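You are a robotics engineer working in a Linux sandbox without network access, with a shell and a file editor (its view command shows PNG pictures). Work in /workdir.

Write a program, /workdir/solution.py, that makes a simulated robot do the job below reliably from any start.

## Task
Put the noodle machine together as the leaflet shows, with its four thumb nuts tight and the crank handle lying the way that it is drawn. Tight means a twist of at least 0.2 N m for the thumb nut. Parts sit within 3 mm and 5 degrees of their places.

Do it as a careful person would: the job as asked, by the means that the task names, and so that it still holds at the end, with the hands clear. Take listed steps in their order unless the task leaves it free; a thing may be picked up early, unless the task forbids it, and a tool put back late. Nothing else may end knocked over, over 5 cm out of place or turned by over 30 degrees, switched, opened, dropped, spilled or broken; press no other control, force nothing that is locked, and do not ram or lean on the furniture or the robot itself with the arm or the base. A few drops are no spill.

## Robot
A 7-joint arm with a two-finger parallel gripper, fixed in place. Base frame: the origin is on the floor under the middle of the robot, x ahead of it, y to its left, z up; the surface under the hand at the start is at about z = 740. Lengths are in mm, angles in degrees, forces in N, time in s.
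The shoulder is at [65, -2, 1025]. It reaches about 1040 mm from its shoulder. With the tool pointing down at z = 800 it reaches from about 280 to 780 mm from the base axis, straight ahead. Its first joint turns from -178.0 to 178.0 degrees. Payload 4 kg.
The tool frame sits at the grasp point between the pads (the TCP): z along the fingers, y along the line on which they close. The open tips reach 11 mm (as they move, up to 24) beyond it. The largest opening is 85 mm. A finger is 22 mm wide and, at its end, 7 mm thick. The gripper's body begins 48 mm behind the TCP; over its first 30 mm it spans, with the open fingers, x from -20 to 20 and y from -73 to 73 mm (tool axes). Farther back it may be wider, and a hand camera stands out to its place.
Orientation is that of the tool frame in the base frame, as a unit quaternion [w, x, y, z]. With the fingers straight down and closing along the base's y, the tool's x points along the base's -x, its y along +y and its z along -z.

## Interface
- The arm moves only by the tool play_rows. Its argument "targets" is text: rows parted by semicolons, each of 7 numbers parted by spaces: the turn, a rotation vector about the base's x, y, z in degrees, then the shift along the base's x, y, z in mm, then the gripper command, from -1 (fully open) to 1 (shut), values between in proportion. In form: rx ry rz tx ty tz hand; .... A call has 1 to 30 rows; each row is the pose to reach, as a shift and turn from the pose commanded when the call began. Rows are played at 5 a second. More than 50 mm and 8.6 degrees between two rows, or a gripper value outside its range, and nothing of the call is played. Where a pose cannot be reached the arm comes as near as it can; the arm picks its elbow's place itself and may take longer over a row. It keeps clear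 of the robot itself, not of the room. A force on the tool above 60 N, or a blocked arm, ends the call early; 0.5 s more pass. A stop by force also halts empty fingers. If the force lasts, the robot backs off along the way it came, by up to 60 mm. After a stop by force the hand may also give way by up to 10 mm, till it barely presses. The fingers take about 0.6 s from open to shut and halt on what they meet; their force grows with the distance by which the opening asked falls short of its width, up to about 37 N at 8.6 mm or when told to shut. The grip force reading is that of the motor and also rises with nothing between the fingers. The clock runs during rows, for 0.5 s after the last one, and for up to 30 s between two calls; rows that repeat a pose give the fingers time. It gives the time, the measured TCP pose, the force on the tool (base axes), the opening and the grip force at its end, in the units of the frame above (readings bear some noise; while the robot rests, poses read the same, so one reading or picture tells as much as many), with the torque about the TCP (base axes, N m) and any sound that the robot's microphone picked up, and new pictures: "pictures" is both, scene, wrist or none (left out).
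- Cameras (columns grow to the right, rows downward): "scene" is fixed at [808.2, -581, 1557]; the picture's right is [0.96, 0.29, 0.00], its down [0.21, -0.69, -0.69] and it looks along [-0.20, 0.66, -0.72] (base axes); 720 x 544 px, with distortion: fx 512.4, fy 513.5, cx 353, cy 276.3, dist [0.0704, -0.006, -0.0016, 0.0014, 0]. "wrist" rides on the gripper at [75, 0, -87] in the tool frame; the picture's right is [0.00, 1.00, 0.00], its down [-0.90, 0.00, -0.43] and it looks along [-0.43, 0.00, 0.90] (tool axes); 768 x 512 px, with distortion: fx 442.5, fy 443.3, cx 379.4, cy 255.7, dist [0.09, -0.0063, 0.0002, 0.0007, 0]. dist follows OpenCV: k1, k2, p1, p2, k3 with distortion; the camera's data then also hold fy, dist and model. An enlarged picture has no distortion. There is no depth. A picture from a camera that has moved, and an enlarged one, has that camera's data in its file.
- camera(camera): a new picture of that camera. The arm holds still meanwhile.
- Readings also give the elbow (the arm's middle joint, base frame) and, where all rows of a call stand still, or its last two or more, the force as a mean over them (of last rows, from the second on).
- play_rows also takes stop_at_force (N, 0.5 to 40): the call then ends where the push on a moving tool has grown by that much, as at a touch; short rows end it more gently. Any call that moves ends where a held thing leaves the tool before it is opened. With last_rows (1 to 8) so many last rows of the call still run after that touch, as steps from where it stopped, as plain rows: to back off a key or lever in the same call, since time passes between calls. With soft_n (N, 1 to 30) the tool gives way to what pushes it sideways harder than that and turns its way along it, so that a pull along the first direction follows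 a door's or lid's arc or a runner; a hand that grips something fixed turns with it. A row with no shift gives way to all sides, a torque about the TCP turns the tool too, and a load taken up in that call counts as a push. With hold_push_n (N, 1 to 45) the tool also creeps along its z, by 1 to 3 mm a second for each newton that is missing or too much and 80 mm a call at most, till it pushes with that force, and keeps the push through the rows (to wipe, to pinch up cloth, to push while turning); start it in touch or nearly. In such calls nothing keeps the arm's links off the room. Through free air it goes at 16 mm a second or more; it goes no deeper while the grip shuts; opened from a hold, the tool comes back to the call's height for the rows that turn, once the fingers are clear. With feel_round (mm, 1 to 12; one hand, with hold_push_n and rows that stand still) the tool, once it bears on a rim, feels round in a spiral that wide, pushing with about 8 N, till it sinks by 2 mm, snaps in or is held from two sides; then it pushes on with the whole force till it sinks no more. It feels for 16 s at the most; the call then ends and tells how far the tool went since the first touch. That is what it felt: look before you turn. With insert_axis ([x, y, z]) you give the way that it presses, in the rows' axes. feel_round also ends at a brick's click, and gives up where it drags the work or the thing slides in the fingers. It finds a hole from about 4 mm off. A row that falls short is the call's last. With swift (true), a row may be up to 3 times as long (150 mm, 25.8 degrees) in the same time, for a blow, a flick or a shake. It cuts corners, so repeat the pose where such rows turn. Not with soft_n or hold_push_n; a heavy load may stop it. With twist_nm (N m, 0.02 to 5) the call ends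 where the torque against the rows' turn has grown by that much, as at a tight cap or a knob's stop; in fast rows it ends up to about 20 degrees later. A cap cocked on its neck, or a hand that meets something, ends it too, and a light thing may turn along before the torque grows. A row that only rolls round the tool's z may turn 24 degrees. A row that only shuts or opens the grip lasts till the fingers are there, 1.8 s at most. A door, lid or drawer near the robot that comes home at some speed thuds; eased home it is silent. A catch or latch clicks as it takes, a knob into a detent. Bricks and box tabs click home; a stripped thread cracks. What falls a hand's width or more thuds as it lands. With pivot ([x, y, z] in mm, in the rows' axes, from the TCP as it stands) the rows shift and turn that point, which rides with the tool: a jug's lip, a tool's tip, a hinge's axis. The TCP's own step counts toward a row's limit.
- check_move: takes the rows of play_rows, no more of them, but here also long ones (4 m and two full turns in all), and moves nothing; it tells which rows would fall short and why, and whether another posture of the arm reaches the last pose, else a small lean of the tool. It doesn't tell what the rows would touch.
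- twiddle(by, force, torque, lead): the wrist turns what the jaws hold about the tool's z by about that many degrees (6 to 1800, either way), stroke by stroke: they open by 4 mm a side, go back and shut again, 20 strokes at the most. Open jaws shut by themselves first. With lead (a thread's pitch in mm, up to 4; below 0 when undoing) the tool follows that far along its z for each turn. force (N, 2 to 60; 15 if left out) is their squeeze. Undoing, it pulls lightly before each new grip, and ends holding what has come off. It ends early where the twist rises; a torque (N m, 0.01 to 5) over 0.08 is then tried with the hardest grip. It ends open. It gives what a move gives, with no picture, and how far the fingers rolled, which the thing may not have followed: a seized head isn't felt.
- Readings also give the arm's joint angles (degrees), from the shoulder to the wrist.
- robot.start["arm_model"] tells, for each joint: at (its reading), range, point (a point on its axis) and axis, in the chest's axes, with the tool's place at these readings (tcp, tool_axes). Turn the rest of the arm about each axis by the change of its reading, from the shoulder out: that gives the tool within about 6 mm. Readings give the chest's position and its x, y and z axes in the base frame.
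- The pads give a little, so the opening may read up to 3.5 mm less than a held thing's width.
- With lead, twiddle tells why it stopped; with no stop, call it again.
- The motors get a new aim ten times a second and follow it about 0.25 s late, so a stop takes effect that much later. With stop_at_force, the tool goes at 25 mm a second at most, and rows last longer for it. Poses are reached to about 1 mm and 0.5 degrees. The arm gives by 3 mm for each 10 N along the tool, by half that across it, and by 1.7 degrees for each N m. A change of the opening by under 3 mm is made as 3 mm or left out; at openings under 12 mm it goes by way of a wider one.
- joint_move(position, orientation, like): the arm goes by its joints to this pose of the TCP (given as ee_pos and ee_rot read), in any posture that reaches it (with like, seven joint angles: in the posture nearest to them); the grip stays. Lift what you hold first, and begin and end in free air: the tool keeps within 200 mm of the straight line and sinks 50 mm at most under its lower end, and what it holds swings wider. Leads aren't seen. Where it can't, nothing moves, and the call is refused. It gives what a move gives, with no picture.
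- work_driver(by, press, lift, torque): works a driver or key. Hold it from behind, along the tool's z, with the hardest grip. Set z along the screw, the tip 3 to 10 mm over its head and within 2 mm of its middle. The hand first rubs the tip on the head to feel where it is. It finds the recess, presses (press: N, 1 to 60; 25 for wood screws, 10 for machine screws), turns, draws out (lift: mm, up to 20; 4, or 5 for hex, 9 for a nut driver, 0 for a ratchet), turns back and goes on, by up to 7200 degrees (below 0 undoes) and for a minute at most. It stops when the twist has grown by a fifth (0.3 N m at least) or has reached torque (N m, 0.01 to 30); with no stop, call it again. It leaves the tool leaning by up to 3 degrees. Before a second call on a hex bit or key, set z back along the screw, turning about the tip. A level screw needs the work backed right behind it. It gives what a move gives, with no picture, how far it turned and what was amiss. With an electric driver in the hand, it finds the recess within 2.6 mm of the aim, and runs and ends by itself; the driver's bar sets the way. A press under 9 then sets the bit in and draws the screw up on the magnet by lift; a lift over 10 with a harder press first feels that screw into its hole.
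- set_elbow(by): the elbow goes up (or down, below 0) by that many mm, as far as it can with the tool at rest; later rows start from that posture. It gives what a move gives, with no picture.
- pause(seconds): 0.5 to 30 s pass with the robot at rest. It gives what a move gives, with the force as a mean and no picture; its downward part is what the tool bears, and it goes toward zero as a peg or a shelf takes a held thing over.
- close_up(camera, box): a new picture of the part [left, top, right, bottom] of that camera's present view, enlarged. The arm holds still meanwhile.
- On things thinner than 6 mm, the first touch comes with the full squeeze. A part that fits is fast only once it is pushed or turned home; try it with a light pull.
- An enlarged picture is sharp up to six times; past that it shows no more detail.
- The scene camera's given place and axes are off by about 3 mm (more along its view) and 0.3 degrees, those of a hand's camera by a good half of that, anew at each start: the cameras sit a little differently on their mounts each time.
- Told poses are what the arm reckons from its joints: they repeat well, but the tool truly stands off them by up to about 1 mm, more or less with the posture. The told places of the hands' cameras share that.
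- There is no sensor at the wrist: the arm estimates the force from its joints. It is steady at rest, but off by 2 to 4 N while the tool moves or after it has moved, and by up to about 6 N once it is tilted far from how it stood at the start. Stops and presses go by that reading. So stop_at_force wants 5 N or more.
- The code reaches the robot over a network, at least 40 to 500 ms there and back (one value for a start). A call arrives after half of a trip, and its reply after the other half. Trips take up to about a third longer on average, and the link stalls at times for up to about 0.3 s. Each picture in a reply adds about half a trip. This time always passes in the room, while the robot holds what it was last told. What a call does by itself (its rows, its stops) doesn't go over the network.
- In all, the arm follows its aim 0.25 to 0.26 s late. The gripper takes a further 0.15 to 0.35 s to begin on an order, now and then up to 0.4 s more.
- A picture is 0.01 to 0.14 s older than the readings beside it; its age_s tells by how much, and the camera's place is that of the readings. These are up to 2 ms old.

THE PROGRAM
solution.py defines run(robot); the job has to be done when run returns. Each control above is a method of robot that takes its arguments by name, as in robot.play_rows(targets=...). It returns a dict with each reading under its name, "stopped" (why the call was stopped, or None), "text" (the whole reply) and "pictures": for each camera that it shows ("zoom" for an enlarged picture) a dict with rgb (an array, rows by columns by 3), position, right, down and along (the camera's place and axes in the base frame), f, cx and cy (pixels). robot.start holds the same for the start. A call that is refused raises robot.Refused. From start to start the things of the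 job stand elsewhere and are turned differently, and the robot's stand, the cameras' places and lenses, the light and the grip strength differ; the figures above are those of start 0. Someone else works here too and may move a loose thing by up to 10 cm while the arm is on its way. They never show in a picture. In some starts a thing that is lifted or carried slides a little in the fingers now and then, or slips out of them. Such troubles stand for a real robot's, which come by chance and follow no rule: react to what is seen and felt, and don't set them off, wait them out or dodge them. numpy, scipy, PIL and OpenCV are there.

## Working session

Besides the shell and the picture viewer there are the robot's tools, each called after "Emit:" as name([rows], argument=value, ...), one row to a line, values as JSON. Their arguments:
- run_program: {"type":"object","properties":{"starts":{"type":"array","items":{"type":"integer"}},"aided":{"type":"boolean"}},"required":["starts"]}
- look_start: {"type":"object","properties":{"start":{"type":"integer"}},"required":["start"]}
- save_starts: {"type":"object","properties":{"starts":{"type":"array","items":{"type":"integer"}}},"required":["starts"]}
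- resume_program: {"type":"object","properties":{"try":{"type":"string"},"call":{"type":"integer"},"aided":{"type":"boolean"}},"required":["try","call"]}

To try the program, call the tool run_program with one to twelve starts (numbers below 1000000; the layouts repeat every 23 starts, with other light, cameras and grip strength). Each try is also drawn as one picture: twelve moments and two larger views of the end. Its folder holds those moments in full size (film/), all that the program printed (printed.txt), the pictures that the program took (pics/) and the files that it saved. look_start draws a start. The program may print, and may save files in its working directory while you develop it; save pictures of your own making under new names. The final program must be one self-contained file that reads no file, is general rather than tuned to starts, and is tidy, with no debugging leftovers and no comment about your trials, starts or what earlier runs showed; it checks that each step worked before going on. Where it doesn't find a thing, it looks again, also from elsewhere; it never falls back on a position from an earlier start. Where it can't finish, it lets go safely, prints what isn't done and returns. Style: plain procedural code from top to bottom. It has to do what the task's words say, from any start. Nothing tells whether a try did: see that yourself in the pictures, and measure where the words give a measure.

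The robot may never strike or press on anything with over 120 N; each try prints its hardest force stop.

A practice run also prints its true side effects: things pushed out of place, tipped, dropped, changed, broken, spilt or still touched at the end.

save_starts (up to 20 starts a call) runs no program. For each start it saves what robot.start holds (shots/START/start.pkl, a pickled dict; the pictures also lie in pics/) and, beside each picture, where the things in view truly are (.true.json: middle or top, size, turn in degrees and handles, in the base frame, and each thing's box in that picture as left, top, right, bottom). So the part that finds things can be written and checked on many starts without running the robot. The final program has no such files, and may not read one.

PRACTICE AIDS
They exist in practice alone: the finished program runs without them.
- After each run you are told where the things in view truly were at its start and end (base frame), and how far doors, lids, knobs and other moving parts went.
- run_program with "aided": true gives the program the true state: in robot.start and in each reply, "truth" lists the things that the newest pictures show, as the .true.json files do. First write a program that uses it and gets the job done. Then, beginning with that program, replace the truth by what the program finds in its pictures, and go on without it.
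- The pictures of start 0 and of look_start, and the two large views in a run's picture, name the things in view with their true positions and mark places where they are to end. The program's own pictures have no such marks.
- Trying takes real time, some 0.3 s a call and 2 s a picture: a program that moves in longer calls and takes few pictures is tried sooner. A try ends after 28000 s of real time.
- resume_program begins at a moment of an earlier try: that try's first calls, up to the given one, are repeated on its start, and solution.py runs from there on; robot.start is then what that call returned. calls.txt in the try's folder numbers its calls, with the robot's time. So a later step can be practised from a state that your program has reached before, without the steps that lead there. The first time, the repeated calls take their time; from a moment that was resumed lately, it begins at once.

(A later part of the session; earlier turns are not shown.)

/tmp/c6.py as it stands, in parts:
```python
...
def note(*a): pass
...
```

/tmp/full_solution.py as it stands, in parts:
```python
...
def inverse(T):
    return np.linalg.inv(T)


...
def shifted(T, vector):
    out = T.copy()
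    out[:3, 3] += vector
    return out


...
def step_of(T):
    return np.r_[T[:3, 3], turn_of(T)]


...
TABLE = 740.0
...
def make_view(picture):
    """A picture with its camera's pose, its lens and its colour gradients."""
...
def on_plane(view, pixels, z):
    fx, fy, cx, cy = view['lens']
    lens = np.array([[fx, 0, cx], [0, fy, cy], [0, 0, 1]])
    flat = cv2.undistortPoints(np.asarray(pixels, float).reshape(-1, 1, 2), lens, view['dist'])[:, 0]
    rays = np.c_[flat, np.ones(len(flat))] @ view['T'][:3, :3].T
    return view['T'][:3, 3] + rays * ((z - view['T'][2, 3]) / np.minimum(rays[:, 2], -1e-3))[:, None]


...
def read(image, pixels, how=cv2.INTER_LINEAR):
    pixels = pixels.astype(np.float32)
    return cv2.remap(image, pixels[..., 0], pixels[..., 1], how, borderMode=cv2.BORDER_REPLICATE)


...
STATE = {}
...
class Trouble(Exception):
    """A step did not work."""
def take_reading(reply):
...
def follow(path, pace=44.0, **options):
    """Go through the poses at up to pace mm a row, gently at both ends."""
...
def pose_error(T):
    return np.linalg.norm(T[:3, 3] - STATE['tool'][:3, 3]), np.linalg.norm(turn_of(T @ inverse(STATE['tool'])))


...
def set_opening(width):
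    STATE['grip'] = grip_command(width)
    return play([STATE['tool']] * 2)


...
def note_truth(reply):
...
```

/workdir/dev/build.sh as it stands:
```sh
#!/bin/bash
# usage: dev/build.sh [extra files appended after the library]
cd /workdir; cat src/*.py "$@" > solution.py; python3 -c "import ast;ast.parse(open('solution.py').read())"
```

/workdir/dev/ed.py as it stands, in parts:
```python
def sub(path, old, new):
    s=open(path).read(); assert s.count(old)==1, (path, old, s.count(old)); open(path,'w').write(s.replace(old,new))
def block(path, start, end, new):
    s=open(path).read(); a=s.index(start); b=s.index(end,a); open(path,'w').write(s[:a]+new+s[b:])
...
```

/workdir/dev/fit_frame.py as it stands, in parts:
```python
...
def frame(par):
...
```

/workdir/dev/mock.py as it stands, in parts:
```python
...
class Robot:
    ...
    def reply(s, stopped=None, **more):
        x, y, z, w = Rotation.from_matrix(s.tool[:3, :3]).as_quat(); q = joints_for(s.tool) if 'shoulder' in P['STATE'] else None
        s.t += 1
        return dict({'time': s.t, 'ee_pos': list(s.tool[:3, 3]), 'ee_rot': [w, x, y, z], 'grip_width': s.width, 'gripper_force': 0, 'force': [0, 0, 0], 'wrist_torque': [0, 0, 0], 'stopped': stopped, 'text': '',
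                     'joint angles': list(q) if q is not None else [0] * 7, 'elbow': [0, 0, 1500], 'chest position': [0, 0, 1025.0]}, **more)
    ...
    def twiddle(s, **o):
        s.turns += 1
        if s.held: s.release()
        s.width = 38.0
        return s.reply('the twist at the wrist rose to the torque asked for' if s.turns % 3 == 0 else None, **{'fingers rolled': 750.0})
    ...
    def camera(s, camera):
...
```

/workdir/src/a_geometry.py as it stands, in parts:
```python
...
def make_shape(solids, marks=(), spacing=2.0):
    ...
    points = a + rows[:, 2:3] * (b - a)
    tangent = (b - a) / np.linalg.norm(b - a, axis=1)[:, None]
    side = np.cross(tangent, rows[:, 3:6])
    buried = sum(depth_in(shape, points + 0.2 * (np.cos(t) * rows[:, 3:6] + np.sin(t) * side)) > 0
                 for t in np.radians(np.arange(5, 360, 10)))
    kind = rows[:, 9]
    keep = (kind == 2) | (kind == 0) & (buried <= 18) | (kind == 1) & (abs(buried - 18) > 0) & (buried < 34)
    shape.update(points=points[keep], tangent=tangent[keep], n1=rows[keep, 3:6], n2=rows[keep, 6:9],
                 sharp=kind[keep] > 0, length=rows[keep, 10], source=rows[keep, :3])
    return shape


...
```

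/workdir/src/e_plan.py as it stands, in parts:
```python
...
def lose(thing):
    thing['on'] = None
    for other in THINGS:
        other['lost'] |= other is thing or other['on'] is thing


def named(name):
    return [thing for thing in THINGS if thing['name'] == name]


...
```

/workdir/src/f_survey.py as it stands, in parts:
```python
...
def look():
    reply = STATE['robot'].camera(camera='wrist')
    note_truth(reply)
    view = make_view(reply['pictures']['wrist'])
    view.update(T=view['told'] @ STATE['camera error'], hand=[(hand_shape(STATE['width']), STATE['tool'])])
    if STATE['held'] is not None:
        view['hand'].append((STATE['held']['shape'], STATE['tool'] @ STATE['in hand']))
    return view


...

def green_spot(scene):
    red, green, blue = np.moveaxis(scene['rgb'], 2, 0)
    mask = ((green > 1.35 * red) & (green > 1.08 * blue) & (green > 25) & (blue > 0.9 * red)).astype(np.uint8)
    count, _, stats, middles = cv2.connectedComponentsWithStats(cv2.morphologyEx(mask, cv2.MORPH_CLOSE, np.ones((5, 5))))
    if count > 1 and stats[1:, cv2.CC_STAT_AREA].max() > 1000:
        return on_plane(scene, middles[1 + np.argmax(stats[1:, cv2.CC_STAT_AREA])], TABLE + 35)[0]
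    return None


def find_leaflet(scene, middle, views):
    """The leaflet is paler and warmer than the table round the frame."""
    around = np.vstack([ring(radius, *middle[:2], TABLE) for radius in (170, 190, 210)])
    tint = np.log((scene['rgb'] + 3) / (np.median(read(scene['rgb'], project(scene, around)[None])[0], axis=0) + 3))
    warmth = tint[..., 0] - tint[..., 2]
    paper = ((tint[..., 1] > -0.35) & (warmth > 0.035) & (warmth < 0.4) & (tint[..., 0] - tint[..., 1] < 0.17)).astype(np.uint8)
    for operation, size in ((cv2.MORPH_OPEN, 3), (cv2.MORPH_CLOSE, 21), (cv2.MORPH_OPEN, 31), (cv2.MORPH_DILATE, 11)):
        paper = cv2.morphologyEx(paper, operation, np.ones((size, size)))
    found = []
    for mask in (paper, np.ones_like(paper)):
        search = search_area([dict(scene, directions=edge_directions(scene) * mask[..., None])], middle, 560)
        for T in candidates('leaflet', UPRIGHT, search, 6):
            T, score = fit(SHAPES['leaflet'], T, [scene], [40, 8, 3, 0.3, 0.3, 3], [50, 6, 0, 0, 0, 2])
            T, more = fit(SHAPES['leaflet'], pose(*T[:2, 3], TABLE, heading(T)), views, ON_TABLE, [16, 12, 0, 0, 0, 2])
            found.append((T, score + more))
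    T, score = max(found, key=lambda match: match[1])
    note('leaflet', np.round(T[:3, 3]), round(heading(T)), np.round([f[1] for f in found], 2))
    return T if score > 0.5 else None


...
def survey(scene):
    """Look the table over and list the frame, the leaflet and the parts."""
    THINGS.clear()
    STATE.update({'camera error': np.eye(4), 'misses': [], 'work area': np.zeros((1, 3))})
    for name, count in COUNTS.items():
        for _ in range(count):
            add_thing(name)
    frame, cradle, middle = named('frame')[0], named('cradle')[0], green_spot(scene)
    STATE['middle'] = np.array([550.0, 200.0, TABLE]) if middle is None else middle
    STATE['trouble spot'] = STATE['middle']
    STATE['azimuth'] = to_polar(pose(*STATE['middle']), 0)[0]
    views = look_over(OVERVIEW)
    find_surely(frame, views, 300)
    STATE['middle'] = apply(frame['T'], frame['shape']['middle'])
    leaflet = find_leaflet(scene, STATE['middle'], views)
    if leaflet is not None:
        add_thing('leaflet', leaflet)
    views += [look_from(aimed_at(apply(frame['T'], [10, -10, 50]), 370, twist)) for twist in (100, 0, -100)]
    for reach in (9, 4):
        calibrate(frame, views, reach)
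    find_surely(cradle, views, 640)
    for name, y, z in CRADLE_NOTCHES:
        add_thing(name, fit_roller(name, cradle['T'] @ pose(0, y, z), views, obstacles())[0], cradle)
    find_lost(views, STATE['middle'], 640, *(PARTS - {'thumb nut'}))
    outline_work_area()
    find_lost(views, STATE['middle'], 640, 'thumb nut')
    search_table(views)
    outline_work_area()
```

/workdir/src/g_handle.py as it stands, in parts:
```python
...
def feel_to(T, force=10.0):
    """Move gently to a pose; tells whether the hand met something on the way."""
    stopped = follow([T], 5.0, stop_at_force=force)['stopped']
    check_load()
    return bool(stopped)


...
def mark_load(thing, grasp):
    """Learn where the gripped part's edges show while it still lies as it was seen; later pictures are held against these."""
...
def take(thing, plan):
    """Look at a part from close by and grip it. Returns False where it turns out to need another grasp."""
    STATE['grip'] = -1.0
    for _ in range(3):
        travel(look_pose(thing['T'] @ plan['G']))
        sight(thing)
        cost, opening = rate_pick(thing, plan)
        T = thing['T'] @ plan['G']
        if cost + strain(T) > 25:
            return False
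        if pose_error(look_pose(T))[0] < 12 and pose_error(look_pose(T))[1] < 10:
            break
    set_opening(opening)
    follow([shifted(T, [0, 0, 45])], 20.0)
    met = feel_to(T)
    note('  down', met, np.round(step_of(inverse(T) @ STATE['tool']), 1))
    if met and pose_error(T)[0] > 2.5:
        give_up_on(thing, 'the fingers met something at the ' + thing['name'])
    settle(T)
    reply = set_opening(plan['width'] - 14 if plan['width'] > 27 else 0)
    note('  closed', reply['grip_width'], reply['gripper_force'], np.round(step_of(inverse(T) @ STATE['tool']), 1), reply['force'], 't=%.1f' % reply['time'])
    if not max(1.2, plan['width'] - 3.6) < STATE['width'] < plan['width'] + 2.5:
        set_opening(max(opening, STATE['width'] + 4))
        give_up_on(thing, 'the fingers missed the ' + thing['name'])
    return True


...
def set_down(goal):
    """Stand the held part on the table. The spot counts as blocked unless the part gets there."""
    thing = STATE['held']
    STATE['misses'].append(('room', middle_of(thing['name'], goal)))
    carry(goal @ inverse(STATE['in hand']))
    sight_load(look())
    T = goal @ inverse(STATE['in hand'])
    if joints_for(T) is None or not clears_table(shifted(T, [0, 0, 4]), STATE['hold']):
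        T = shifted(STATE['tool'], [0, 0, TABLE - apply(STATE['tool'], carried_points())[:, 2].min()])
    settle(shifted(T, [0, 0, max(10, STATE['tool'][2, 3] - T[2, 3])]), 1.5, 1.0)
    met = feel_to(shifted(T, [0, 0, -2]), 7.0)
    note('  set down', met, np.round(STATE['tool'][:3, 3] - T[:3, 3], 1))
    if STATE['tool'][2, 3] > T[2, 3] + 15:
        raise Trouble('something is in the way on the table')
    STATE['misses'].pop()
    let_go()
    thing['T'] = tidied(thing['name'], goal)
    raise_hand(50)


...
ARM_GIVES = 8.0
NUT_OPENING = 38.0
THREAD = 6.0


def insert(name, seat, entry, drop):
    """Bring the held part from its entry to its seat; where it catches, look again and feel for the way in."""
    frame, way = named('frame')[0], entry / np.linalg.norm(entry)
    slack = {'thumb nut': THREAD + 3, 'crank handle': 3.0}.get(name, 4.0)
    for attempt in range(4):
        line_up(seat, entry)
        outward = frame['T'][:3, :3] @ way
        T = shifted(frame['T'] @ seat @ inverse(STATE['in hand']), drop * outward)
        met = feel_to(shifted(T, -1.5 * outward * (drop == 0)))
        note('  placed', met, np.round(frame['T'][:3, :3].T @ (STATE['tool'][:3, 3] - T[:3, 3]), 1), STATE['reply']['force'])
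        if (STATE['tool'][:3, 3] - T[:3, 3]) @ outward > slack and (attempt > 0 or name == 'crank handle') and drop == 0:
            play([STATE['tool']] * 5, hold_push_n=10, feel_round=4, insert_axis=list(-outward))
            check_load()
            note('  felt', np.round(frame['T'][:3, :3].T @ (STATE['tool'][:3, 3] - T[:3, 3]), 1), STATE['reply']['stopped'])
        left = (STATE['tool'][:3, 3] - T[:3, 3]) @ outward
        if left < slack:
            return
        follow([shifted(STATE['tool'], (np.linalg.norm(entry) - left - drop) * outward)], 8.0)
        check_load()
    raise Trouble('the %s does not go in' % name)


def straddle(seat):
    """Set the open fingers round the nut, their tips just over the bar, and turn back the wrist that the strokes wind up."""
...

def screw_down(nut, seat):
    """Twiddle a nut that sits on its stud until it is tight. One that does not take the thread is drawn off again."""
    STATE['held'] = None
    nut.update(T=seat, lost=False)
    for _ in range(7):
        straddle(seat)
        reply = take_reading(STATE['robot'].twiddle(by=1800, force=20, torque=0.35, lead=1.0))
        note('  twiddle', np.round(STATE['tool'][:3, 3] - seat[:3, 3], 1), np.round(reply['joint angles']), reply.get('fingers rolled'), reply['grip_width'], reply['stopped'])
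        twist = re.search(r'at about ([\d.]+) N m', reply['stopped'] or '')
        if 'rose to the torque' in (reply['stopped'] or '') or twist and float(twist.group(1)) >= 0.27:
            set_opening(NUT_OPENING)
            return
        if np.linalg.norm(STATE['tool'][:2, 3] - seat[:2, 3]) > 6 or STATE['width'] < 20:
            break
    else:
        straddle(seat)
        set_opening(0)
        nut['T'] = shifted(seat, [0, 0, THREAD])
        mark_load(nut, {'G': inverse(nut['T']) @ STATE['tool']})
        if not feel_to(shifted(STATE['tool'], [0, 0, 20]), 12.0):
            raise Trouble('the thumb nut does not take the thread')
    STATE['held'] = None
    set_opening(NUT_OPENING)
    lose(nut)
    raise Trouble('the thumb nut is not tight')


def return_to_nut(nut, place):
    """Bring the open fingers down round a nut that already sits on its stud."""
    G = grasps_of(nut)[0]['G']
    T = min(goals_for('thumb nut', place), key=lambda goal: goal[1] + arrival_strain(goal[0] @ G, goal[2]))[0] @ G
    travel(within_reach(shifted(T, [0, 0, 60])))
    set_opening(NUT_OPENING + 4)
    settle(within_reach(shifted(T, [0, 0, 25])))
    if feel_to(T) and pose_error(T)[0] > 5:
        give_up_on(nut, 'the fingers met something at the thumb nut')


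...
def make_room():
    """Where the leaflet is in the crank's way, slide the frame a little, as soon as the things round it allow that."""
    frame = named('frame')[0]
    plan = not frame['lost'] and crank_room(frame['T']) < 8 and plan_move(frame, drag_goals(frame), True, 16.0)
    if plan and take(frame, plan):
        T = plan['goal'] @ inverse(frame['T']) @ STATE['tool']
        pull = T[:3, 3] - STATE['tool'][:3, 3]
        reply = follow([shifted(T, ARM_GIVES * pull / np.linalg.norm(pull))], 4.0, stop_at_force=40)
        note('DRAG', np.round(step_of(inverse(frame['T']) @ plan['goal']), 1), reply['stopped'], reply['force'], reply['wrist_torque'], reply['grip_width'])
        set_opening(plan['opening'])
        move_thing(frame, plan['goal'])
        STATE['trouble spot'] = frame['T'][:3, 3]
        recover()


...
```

```bash
cd /workdir; cp -r src /tmp/src_before_final; cat > /tmp/e1.py <<'EOF'
exec(open('/workdir/dev/ed.py').read())
block(G, "def screw_down(nut, seat):", "def return_to_nut(nut, place):", '''def twist_nut(nut, seat, by, torque):
    """Twiddle the nut on by so many degrees at the most; tells whether it came tight."""
    straddle(seat)
    ending = take_reading(STATE['robot'].twiddle(by=by, force=20, torque=torque, lead=1.0))['stopped'] or ''
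    note('  twiddle', torque, np.round(STATE['tool'][:3, 3] - seat[:3, 3], 1), np.round(STATE['reply']['joint angles']), STATE['reply'].get('fingers rolled'), STATE['width'], ending)
    if np.linalg.norm(STATE['tool'][:2, 3] - seat[:2, 3]) > 6 or STATE['width'] < 20:
        set_opening(NUT_OPENING)
        lose(nut)
        raise Trouble('the thumb nut is not between the fingers')
    twist = re.search(r'at about ([\\d.]+) N m', ending)
    return 'rose to the torque' in ending or twist is not None and float(twist.group(1)) > SNUG - 0.025


def screw_down(nut, seat):
    """Twiddle a nut that sits on its stud until it has twice felt tight. One that does not take the thread is drawn off."""
    STATE['held'] = None
    nut.update(T=seat, lost=False)
    for _ in range(7):
        if twist_nut(nut, seat, 1800, SNUG) and (twist_nut(nut, seat, 120, FIRM) or twist_nut(nut, seat, 360, SNUG)):
            set_opening(NUT_OPENING)
            return
    straddle(seat)
    set_opening(0)
    nut['T'] = shifted(seat, [0, 0, THREAD])
    mark_load(nut, {'G': inverse(nut['T']) @ STATE['tool']})
    if not feel_to(shifted(STATE['tool'], [0, 0, 20]), 12.0):
        raise Trouble('the thumb nut does not take the thread')
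    STATE['held'] = None
    set_opening(NUT_OPENING)
    lose(nut)
    raise Trouble('the thumb nut is not tight')


''')
sub(G, "THREAD = 6.0\n", "THREAD = 6.0\n# Twists for a thumb nut in N m: one that even a weak grip passes on, and one that is tried after it.\nSNUG, FIRM = 0.27, 0.35\n")
sub(G, "    reply = set_opening(plan['width'] - 14 if plan['width'] > 27 else 0)\n    note('  closed', reply['grip_width'], reply['gripper_force'], np.round(step_of(inverse(T) @ STATE['tool']), 1), reply['force'], 't=%.1f' % reply['time'])",
  "    set_opening(plan['width'] - 14 if plan['width'] > 27 else 0)\n    note('  closed', STATE['width'], STATE['reply']['gripper_force'], np.round(step_of(inverse(T) @ STATE['tool']), 1), STATE['reply']['force'], 't=%.1f' % STATE['reply']['time'])")
sub(G, "    met = feel_to(T)\n    note('  down', met, np.round(step_of(inverse(T) @ STATE['tool']), 1))\n    if met and pose_error(T)[0] > 2.5:\n", "    if feel_to(T) and pose_error(T)[0] > 2.5:\n")
sub(G, "    met = feel_to(shifted(T, [0, 0, -2]), 7.0)\n    note('  set down', met, ", "    feel_to(shifted(T, [0, 0, -2]), 7.0)\n    note('  set down', STATE['reply']['stopped'], ")
sub(G, "        met = feel_to(shifted(T, -1.5 * outward * (drop == 0)))\n        note('  placed', met, ", "        feel_to(shifted(T, -1.5 * outward * (drop == 0)))\n        note('  placed', bool(STATE['reply']['stopped']), ")
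sub(G, "        reply = follow([shifted(T, ARM_GIVES * pull / np.linalg.norm(pull))], 4.0, stop_at_force=40)\n        note('DRAG', np.round(step_of(inverse(frame['T']) @ plan['goal']), 1), reply['stopped'], reply['force'], reply['wrist_torque'], reply['grip_width'])",
 "        follow([shifted(T, ARM_GIVES * pull / np.linalg.norm(pull))], 4.0, stop_at_force=40)\n        note('DRAG', np.round(step_of(inverse(frame['T']) @ plan['goal']), 1), [STATE['reply'][k] for k in ('stopped', 'force', 'wrist_torque', 'grip_width')])")
sub(A, "sharp=kind[keep] > 0, length=rows[keep, 10], source=rows[keep, :3])", "sharp=kind[keep] > 0, length=rows[keep, 10])")
sub(F, "    reply = STATE['robot'].camera(camera='wrist')\n    note_truth(reply)\n    view = make_view(reply['pictures']['wrist'])\n", "    view = make_view(STATE['robot'].camera(camera='wrist')['pictures']['wrist'])\n    note_truth({})\n")
block(F, "def green_spot(scene):", "def find_leaflet(", '''def green_spot(scene):
    """Where the scene picture shows the green of the frame; failing that, where its camera is aimed."""
    red, green, blue = np.moveaxis(scene['rgb'], 2, 0)
    mask = ((green > 1.35 * red) & (green > 1.08 * blue) & (green > 25) & (blue > 0.9 * red)).astype(np.uint8)
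    count, _, stats, middles = cv2.connectedComponentsWithStats(cv2.morphologyEx(mask, cv2.MORPH_CLOSE, np.ones((5, 5))))
    areas = stats[1:, cv2.CC_STAT_AREA]
    pixel = middles[1 + np.argmax(areas)] if count > 1 and areas.max() > 1000 else scene['lens'][2:]
    return on_plane(scene, pixel, TABLE + 35)[0]


''')
sub(F, "    frame, cradle, middle = named('frame')[0], named('cradle')[0], green_spot(scene)\n    STATE['middle'] = np.array([550.0, 200.0, TABLE]) if middle is None else middle\n    STATE['trouble spot'] = STATE['middle']\n",
 "    frame, cradle = named('frame')[0], named('cradle')[0]\n    STATE['middle'] = STATE['trouble spot'] = green_spot(scene)\n")
EOF
cat dev/ed.py; python3 /tmp/e1.py; grep -n "source" src/*.py dev/*.py | head
cat > /tmp/t_aim.py <<'EOF'
import pickle, sys
sys.path.insert(0,'/workdir/dev')
exec(open('/workdir/dev/env.py').read())
import json
for n in range(23):
    s = pickle.load(open('/workdir/shots/%d/start.pkl'%n,'rb'))
    sc = make_view(s['pictures']['scene'])
    print(n, np.round(green_spot(sc)), np.round(on_plane(sc, sc['lens'][2:], TABLE+35)[0]), s['chest position'])
EOF
export OMP_NUM_THREADS=1 OPENBLAS_NUM_THREADS=1; timeout 200 python3 /tmp/t_aim.py
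```

```text
def sub(path, old, new):
    s=open(path).read(); assert s.count(old)==1, (path, old, s.count(old)); open(path,'w').write(s.replace(old,new))
def block(path, start, end, new):
    s=open(path).read(); a=s.index(start); b=s.index(end,a); open(path,'w').write(s[:a]+new+s[b:])
A,B,C,W,D,E,F,G,H=['/workdir/src/'+n+'.py' for n in 'a_geometry b_parts c_vision c_wsearch d_arm e_plan f_survey g_handle h_job'.split()]
dev/bundle.py:31:        src=shape['source']; ia,ib=src[:,0].astype(int),src[:,1].astype(int)
0 [579. 209. 775.] [593. 132. 775.] [0.1, -0.0, 1025.1]
1 [584. 276. 775.] [583. 217. 775.] [-0.1, -0.2, 1024.7]
2 [519. 347. 775.] [518. 307. 775.] [0.1, -0.1, 1024.7]
3 [375. 420. 775.] [398. 451. 775.] [-0.0, -0.1, 1024.7]
4 [542. 321. 775.] [521. 304. 775.] [-0.1, -0.2, 1024.9]
5 [514. 273. 775.] [589. 296. 775.] [-0.0, 0.3, 1024.9]
6 [560. 253. 775.] [529. 177. 775.] [0.3, 0.1, 1024.8]
7 [527. 255. 775.] [501. 209. 775.] [-0.0, -0.1, 1024.7]
8 [565. 293. 775.] [534. 289. 775.] [-0.0, -0.0, 1024.7]
9 [574. 221. 775.] [551. 203. 775.] [0.1, 0.1, 1024.8]
10 [525. 443. 775.] [507. 339. 775.] [0.1, -0.0, 1024.8]
11 [615. 186. 775.] [567. 150. 775.] [0.1, 0.2, 1024.9]
12 [526. 440. 775.] [487. 463. 775.] [0.0, 0.1, 1024.8]
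13 [508. 386. 775.] [517. 341. 775.] [-0.1, 0.2, 1024.7]
14 [556. 324. 775.] [567. 296. 775.] [0.0, 0.1, 1024.9]
15 [472. 411. 775.] [476. 303. 775.] [0.1, 0.1, 1024.7]
16 [573. 393. 775.] [549. 346. 775.] [-0.1, -0.3, 1024.9]
17 [530. 328. 775.] [546. 312. 775.] [0.0, 0.1, 1024.8]
18 [593. 202. 775.] [580. 188. 775.] [0.1, -0.1, 1024.8]
19 [477. 321. 775.] [458. 285. 775.] [0.1, 0.1, 1024.6]
20 [451. 312. 775.] [449. 322. 775.] [-0.1, -0.0, 1024.9]
21 [654. 243. 775.] [603. 220. 775.] [-0.0, 0.1, 1024.8]
22 [ 676. -106.  775.] [ 702. -169.  775.] [-0.1, -0.0, 1024.8]
```

```bash
cd /workdir; cat > dev/final.py <<'EOF'
"""Builds the final solution.py from src/ without the logging lines, and lists unused names."""
import ast, glob, re
text = open('/workdir/dev/header.txt').read()
for path in sorted(glob.glob('/workdir/src/*.py')):
    if 'z_dev' not in path:
        text += ''.join(l for l in open(path) if not re.match(r'\s*(note|note_truth|checkpoint)\(', l))
tree = ast.parse(text)
open('/workdir/solution.py', 'w').write(text)
loads = {n.id for n in ast.walk(tree) if isinstance(n, ast.Name) and isinstance(n.ctx, ast.Load)}
for node in tree.body:
    names = ([node.name] if isinstance(node, (ast.FunctionDef, ast.ClassDef)) else
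             [a.asname or a.name for a in node.names] if isinstance(node, (ast.Import, ast.ImportFrom)) else
             [n.id for t in getattr(node, 'targets', []) for n in ast.walk(t) if isinstance(n, ast.Name)])
    for name in names:
        if name not in loads and name != 'run':
            print('unused global', name)
    if isinstance(node, ast.FunctionDef):
        used = {n.id for n in ast.walk(node) if isinstance(n, ast.Name) and isinstance(n.ctx, ast.Load)}
        stored = {n.id for n in ast.walk(node) if isinstance(n, ast.Name) and isinstance(n.ctx, ast.Store)} | {a.arg for a in ast.walk(node) if isinstance(a, ast.arg)}
        for name in stored - used - {'_'}:
            print('unused local', node.name, name)
import builtins
defined = {n.id for n in ast.walk(tree) if isinstance(n, ast.Name) and isinstance(n.ctx, ast.Store)} | {a.arg for a in ast.walk(tree) if isinstance(a, ast.arg)} | set(dir(builtins))
defined |= {n.name for n in ast.walk(tree) if isinstance(n, (ast.FunctionDef, ast.ClassDef, ast.ExceptHandler))} | {a.asname or a.name for n in ast.walk(tree) if isinstance(n, (ast.Import, ast.ImportFrom)) for a in n.names}
print('undefined', loads - defined)
lines = text.split('\n')
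print(len(lines), 'lines; longest', max(map(len, lines)), '; over 130:', sum(len(l) > 130 for l in lines), '; over 120:', sum(len(l) > 120 for l in lines))
EOF
cat > dev/header.txt <<'EOF'
"""Puts the noodle machine together in the order of its leaflet.

The wrist camera finds each part by laying the edges of its shape on the edges in the pictures. A grasp is chosen with
which the arm can bring the part to its place, if need be by way of a free spot on the table. The part is lined up by
sight, set in by feel and looked at again; after any trouble the table is looked over anew. Lengths are in mm, angles in
degrees, and poses are 4 x 4 matrices in the base frame.
"""
EOF
python3 dev/final.py; dev/build.sh; export OMP_NUM_THREADS=1 OPENBLAS_NUM_THREADS=1; grep -n "twiddle" -A12 dev/mock.py | head -40; timeout 500 python3 dev/mock.py 3 0 2>&1 | tail -5
```

```text
undefined set()
2013 lines; longest 147 ; over 130: 28 ; over 120: 79
80:    def twiddle(s, **o):
81-        s.turns += 1
82-        if s.held: s.release()
83-        s.width = 38.0
84-        return s.reply('the twist at the wrist rose to the torque asked for' if s.turns % 3 == 0 else None, **{'fingers rolled': 750.0})
85-    def set_elbow(s, **o): return s.reply()
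86-    def pause(s, **o): return s.reply()
87-    def close_up(s, camera, box):
88-        p = s.camera(camera)['pictures']['wrist']; l, t, r, b = box; k = 768 / (r - l)
89-        p.update(rgb=cv2.resize(p['rgb'][t:b, l:r], None, fx=k, fy=k, interpolation=cv2.INTER_CUBIC), f=p['f'] * k, cx=(p['cx'] - l + .5) * k - .5, cy=(p['cy'] - t + .5) * k - .5)
90-        return s.reply(pictures={'zoom': p})
91-    def camera(s, camera):
92-        if camera == 'scene': return s.reply(pictures=s.start['pictures'])
   mock: contact [] guarded [320. 608. 761.]
thumb nut: the thumb nut does not take the thread
   mock: contact [] guarded [320. 608. 761.]
Not done: thumb nut, thumb nut, thumb nut, thumb nut, finger guard, feed chute, crank handle
mock 3 placed 11 of 18 252s
```

```bash
cd /workdir; sed -i 's/if s.turns % 3 == 0 else None/if s.turns % 4 in (3, 0) else None/' dev/mock.py; export OMP_NUM_THREADS=1 OPENBLAS_NUM_THREADS=1; (timeout 500 python3 dev/mock.py 3 0 2>&1 | tail -5); grep -c "note(" solution.py
```

```text
   mock: contact ['smooth roller'] guarded [391. 428. 846.]
The noodle machine is put together.
mock 3 placed 18 of 18 159s
30
```

```bash
cd /workdir; ls runs/025_start51 | head -40; grep -n twiddle runs/025_start51/calls.txt | head -5; sed -n 1,8p runs/025_start51/calls.txt | cut -c1-200
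```

```text
calls.txt
film
film.png
log.txt
pics
printed.txt
solution.py
state00.pkl
state01.pkl
state02.pkl
state03.pkl
state04.pkl
state05.pkl
state06.pkl
state07.pkl
state08.pkl
state09.pkl
state10.pkl
state11.pkl
state12.pkl
state13.pkl
state14.pkl
state15.pkl
state16.pkl
state17.pkl
state18.pkl
432:432 896.5 s twiddle
434:434 969.9 s twiddle
436:436 1035.5 s twiddle
438:438 1110.5 s twiddle
440:440 1182.2 s twiddle
1 4.5 s play_rows
2 4.7 s camera
3 7.5 s play_rows
4 7.7 s camera
5 10.4 s play_rows
6 10.6 s camera
7 13.0 s play_rows
8 13.2 s camera
```

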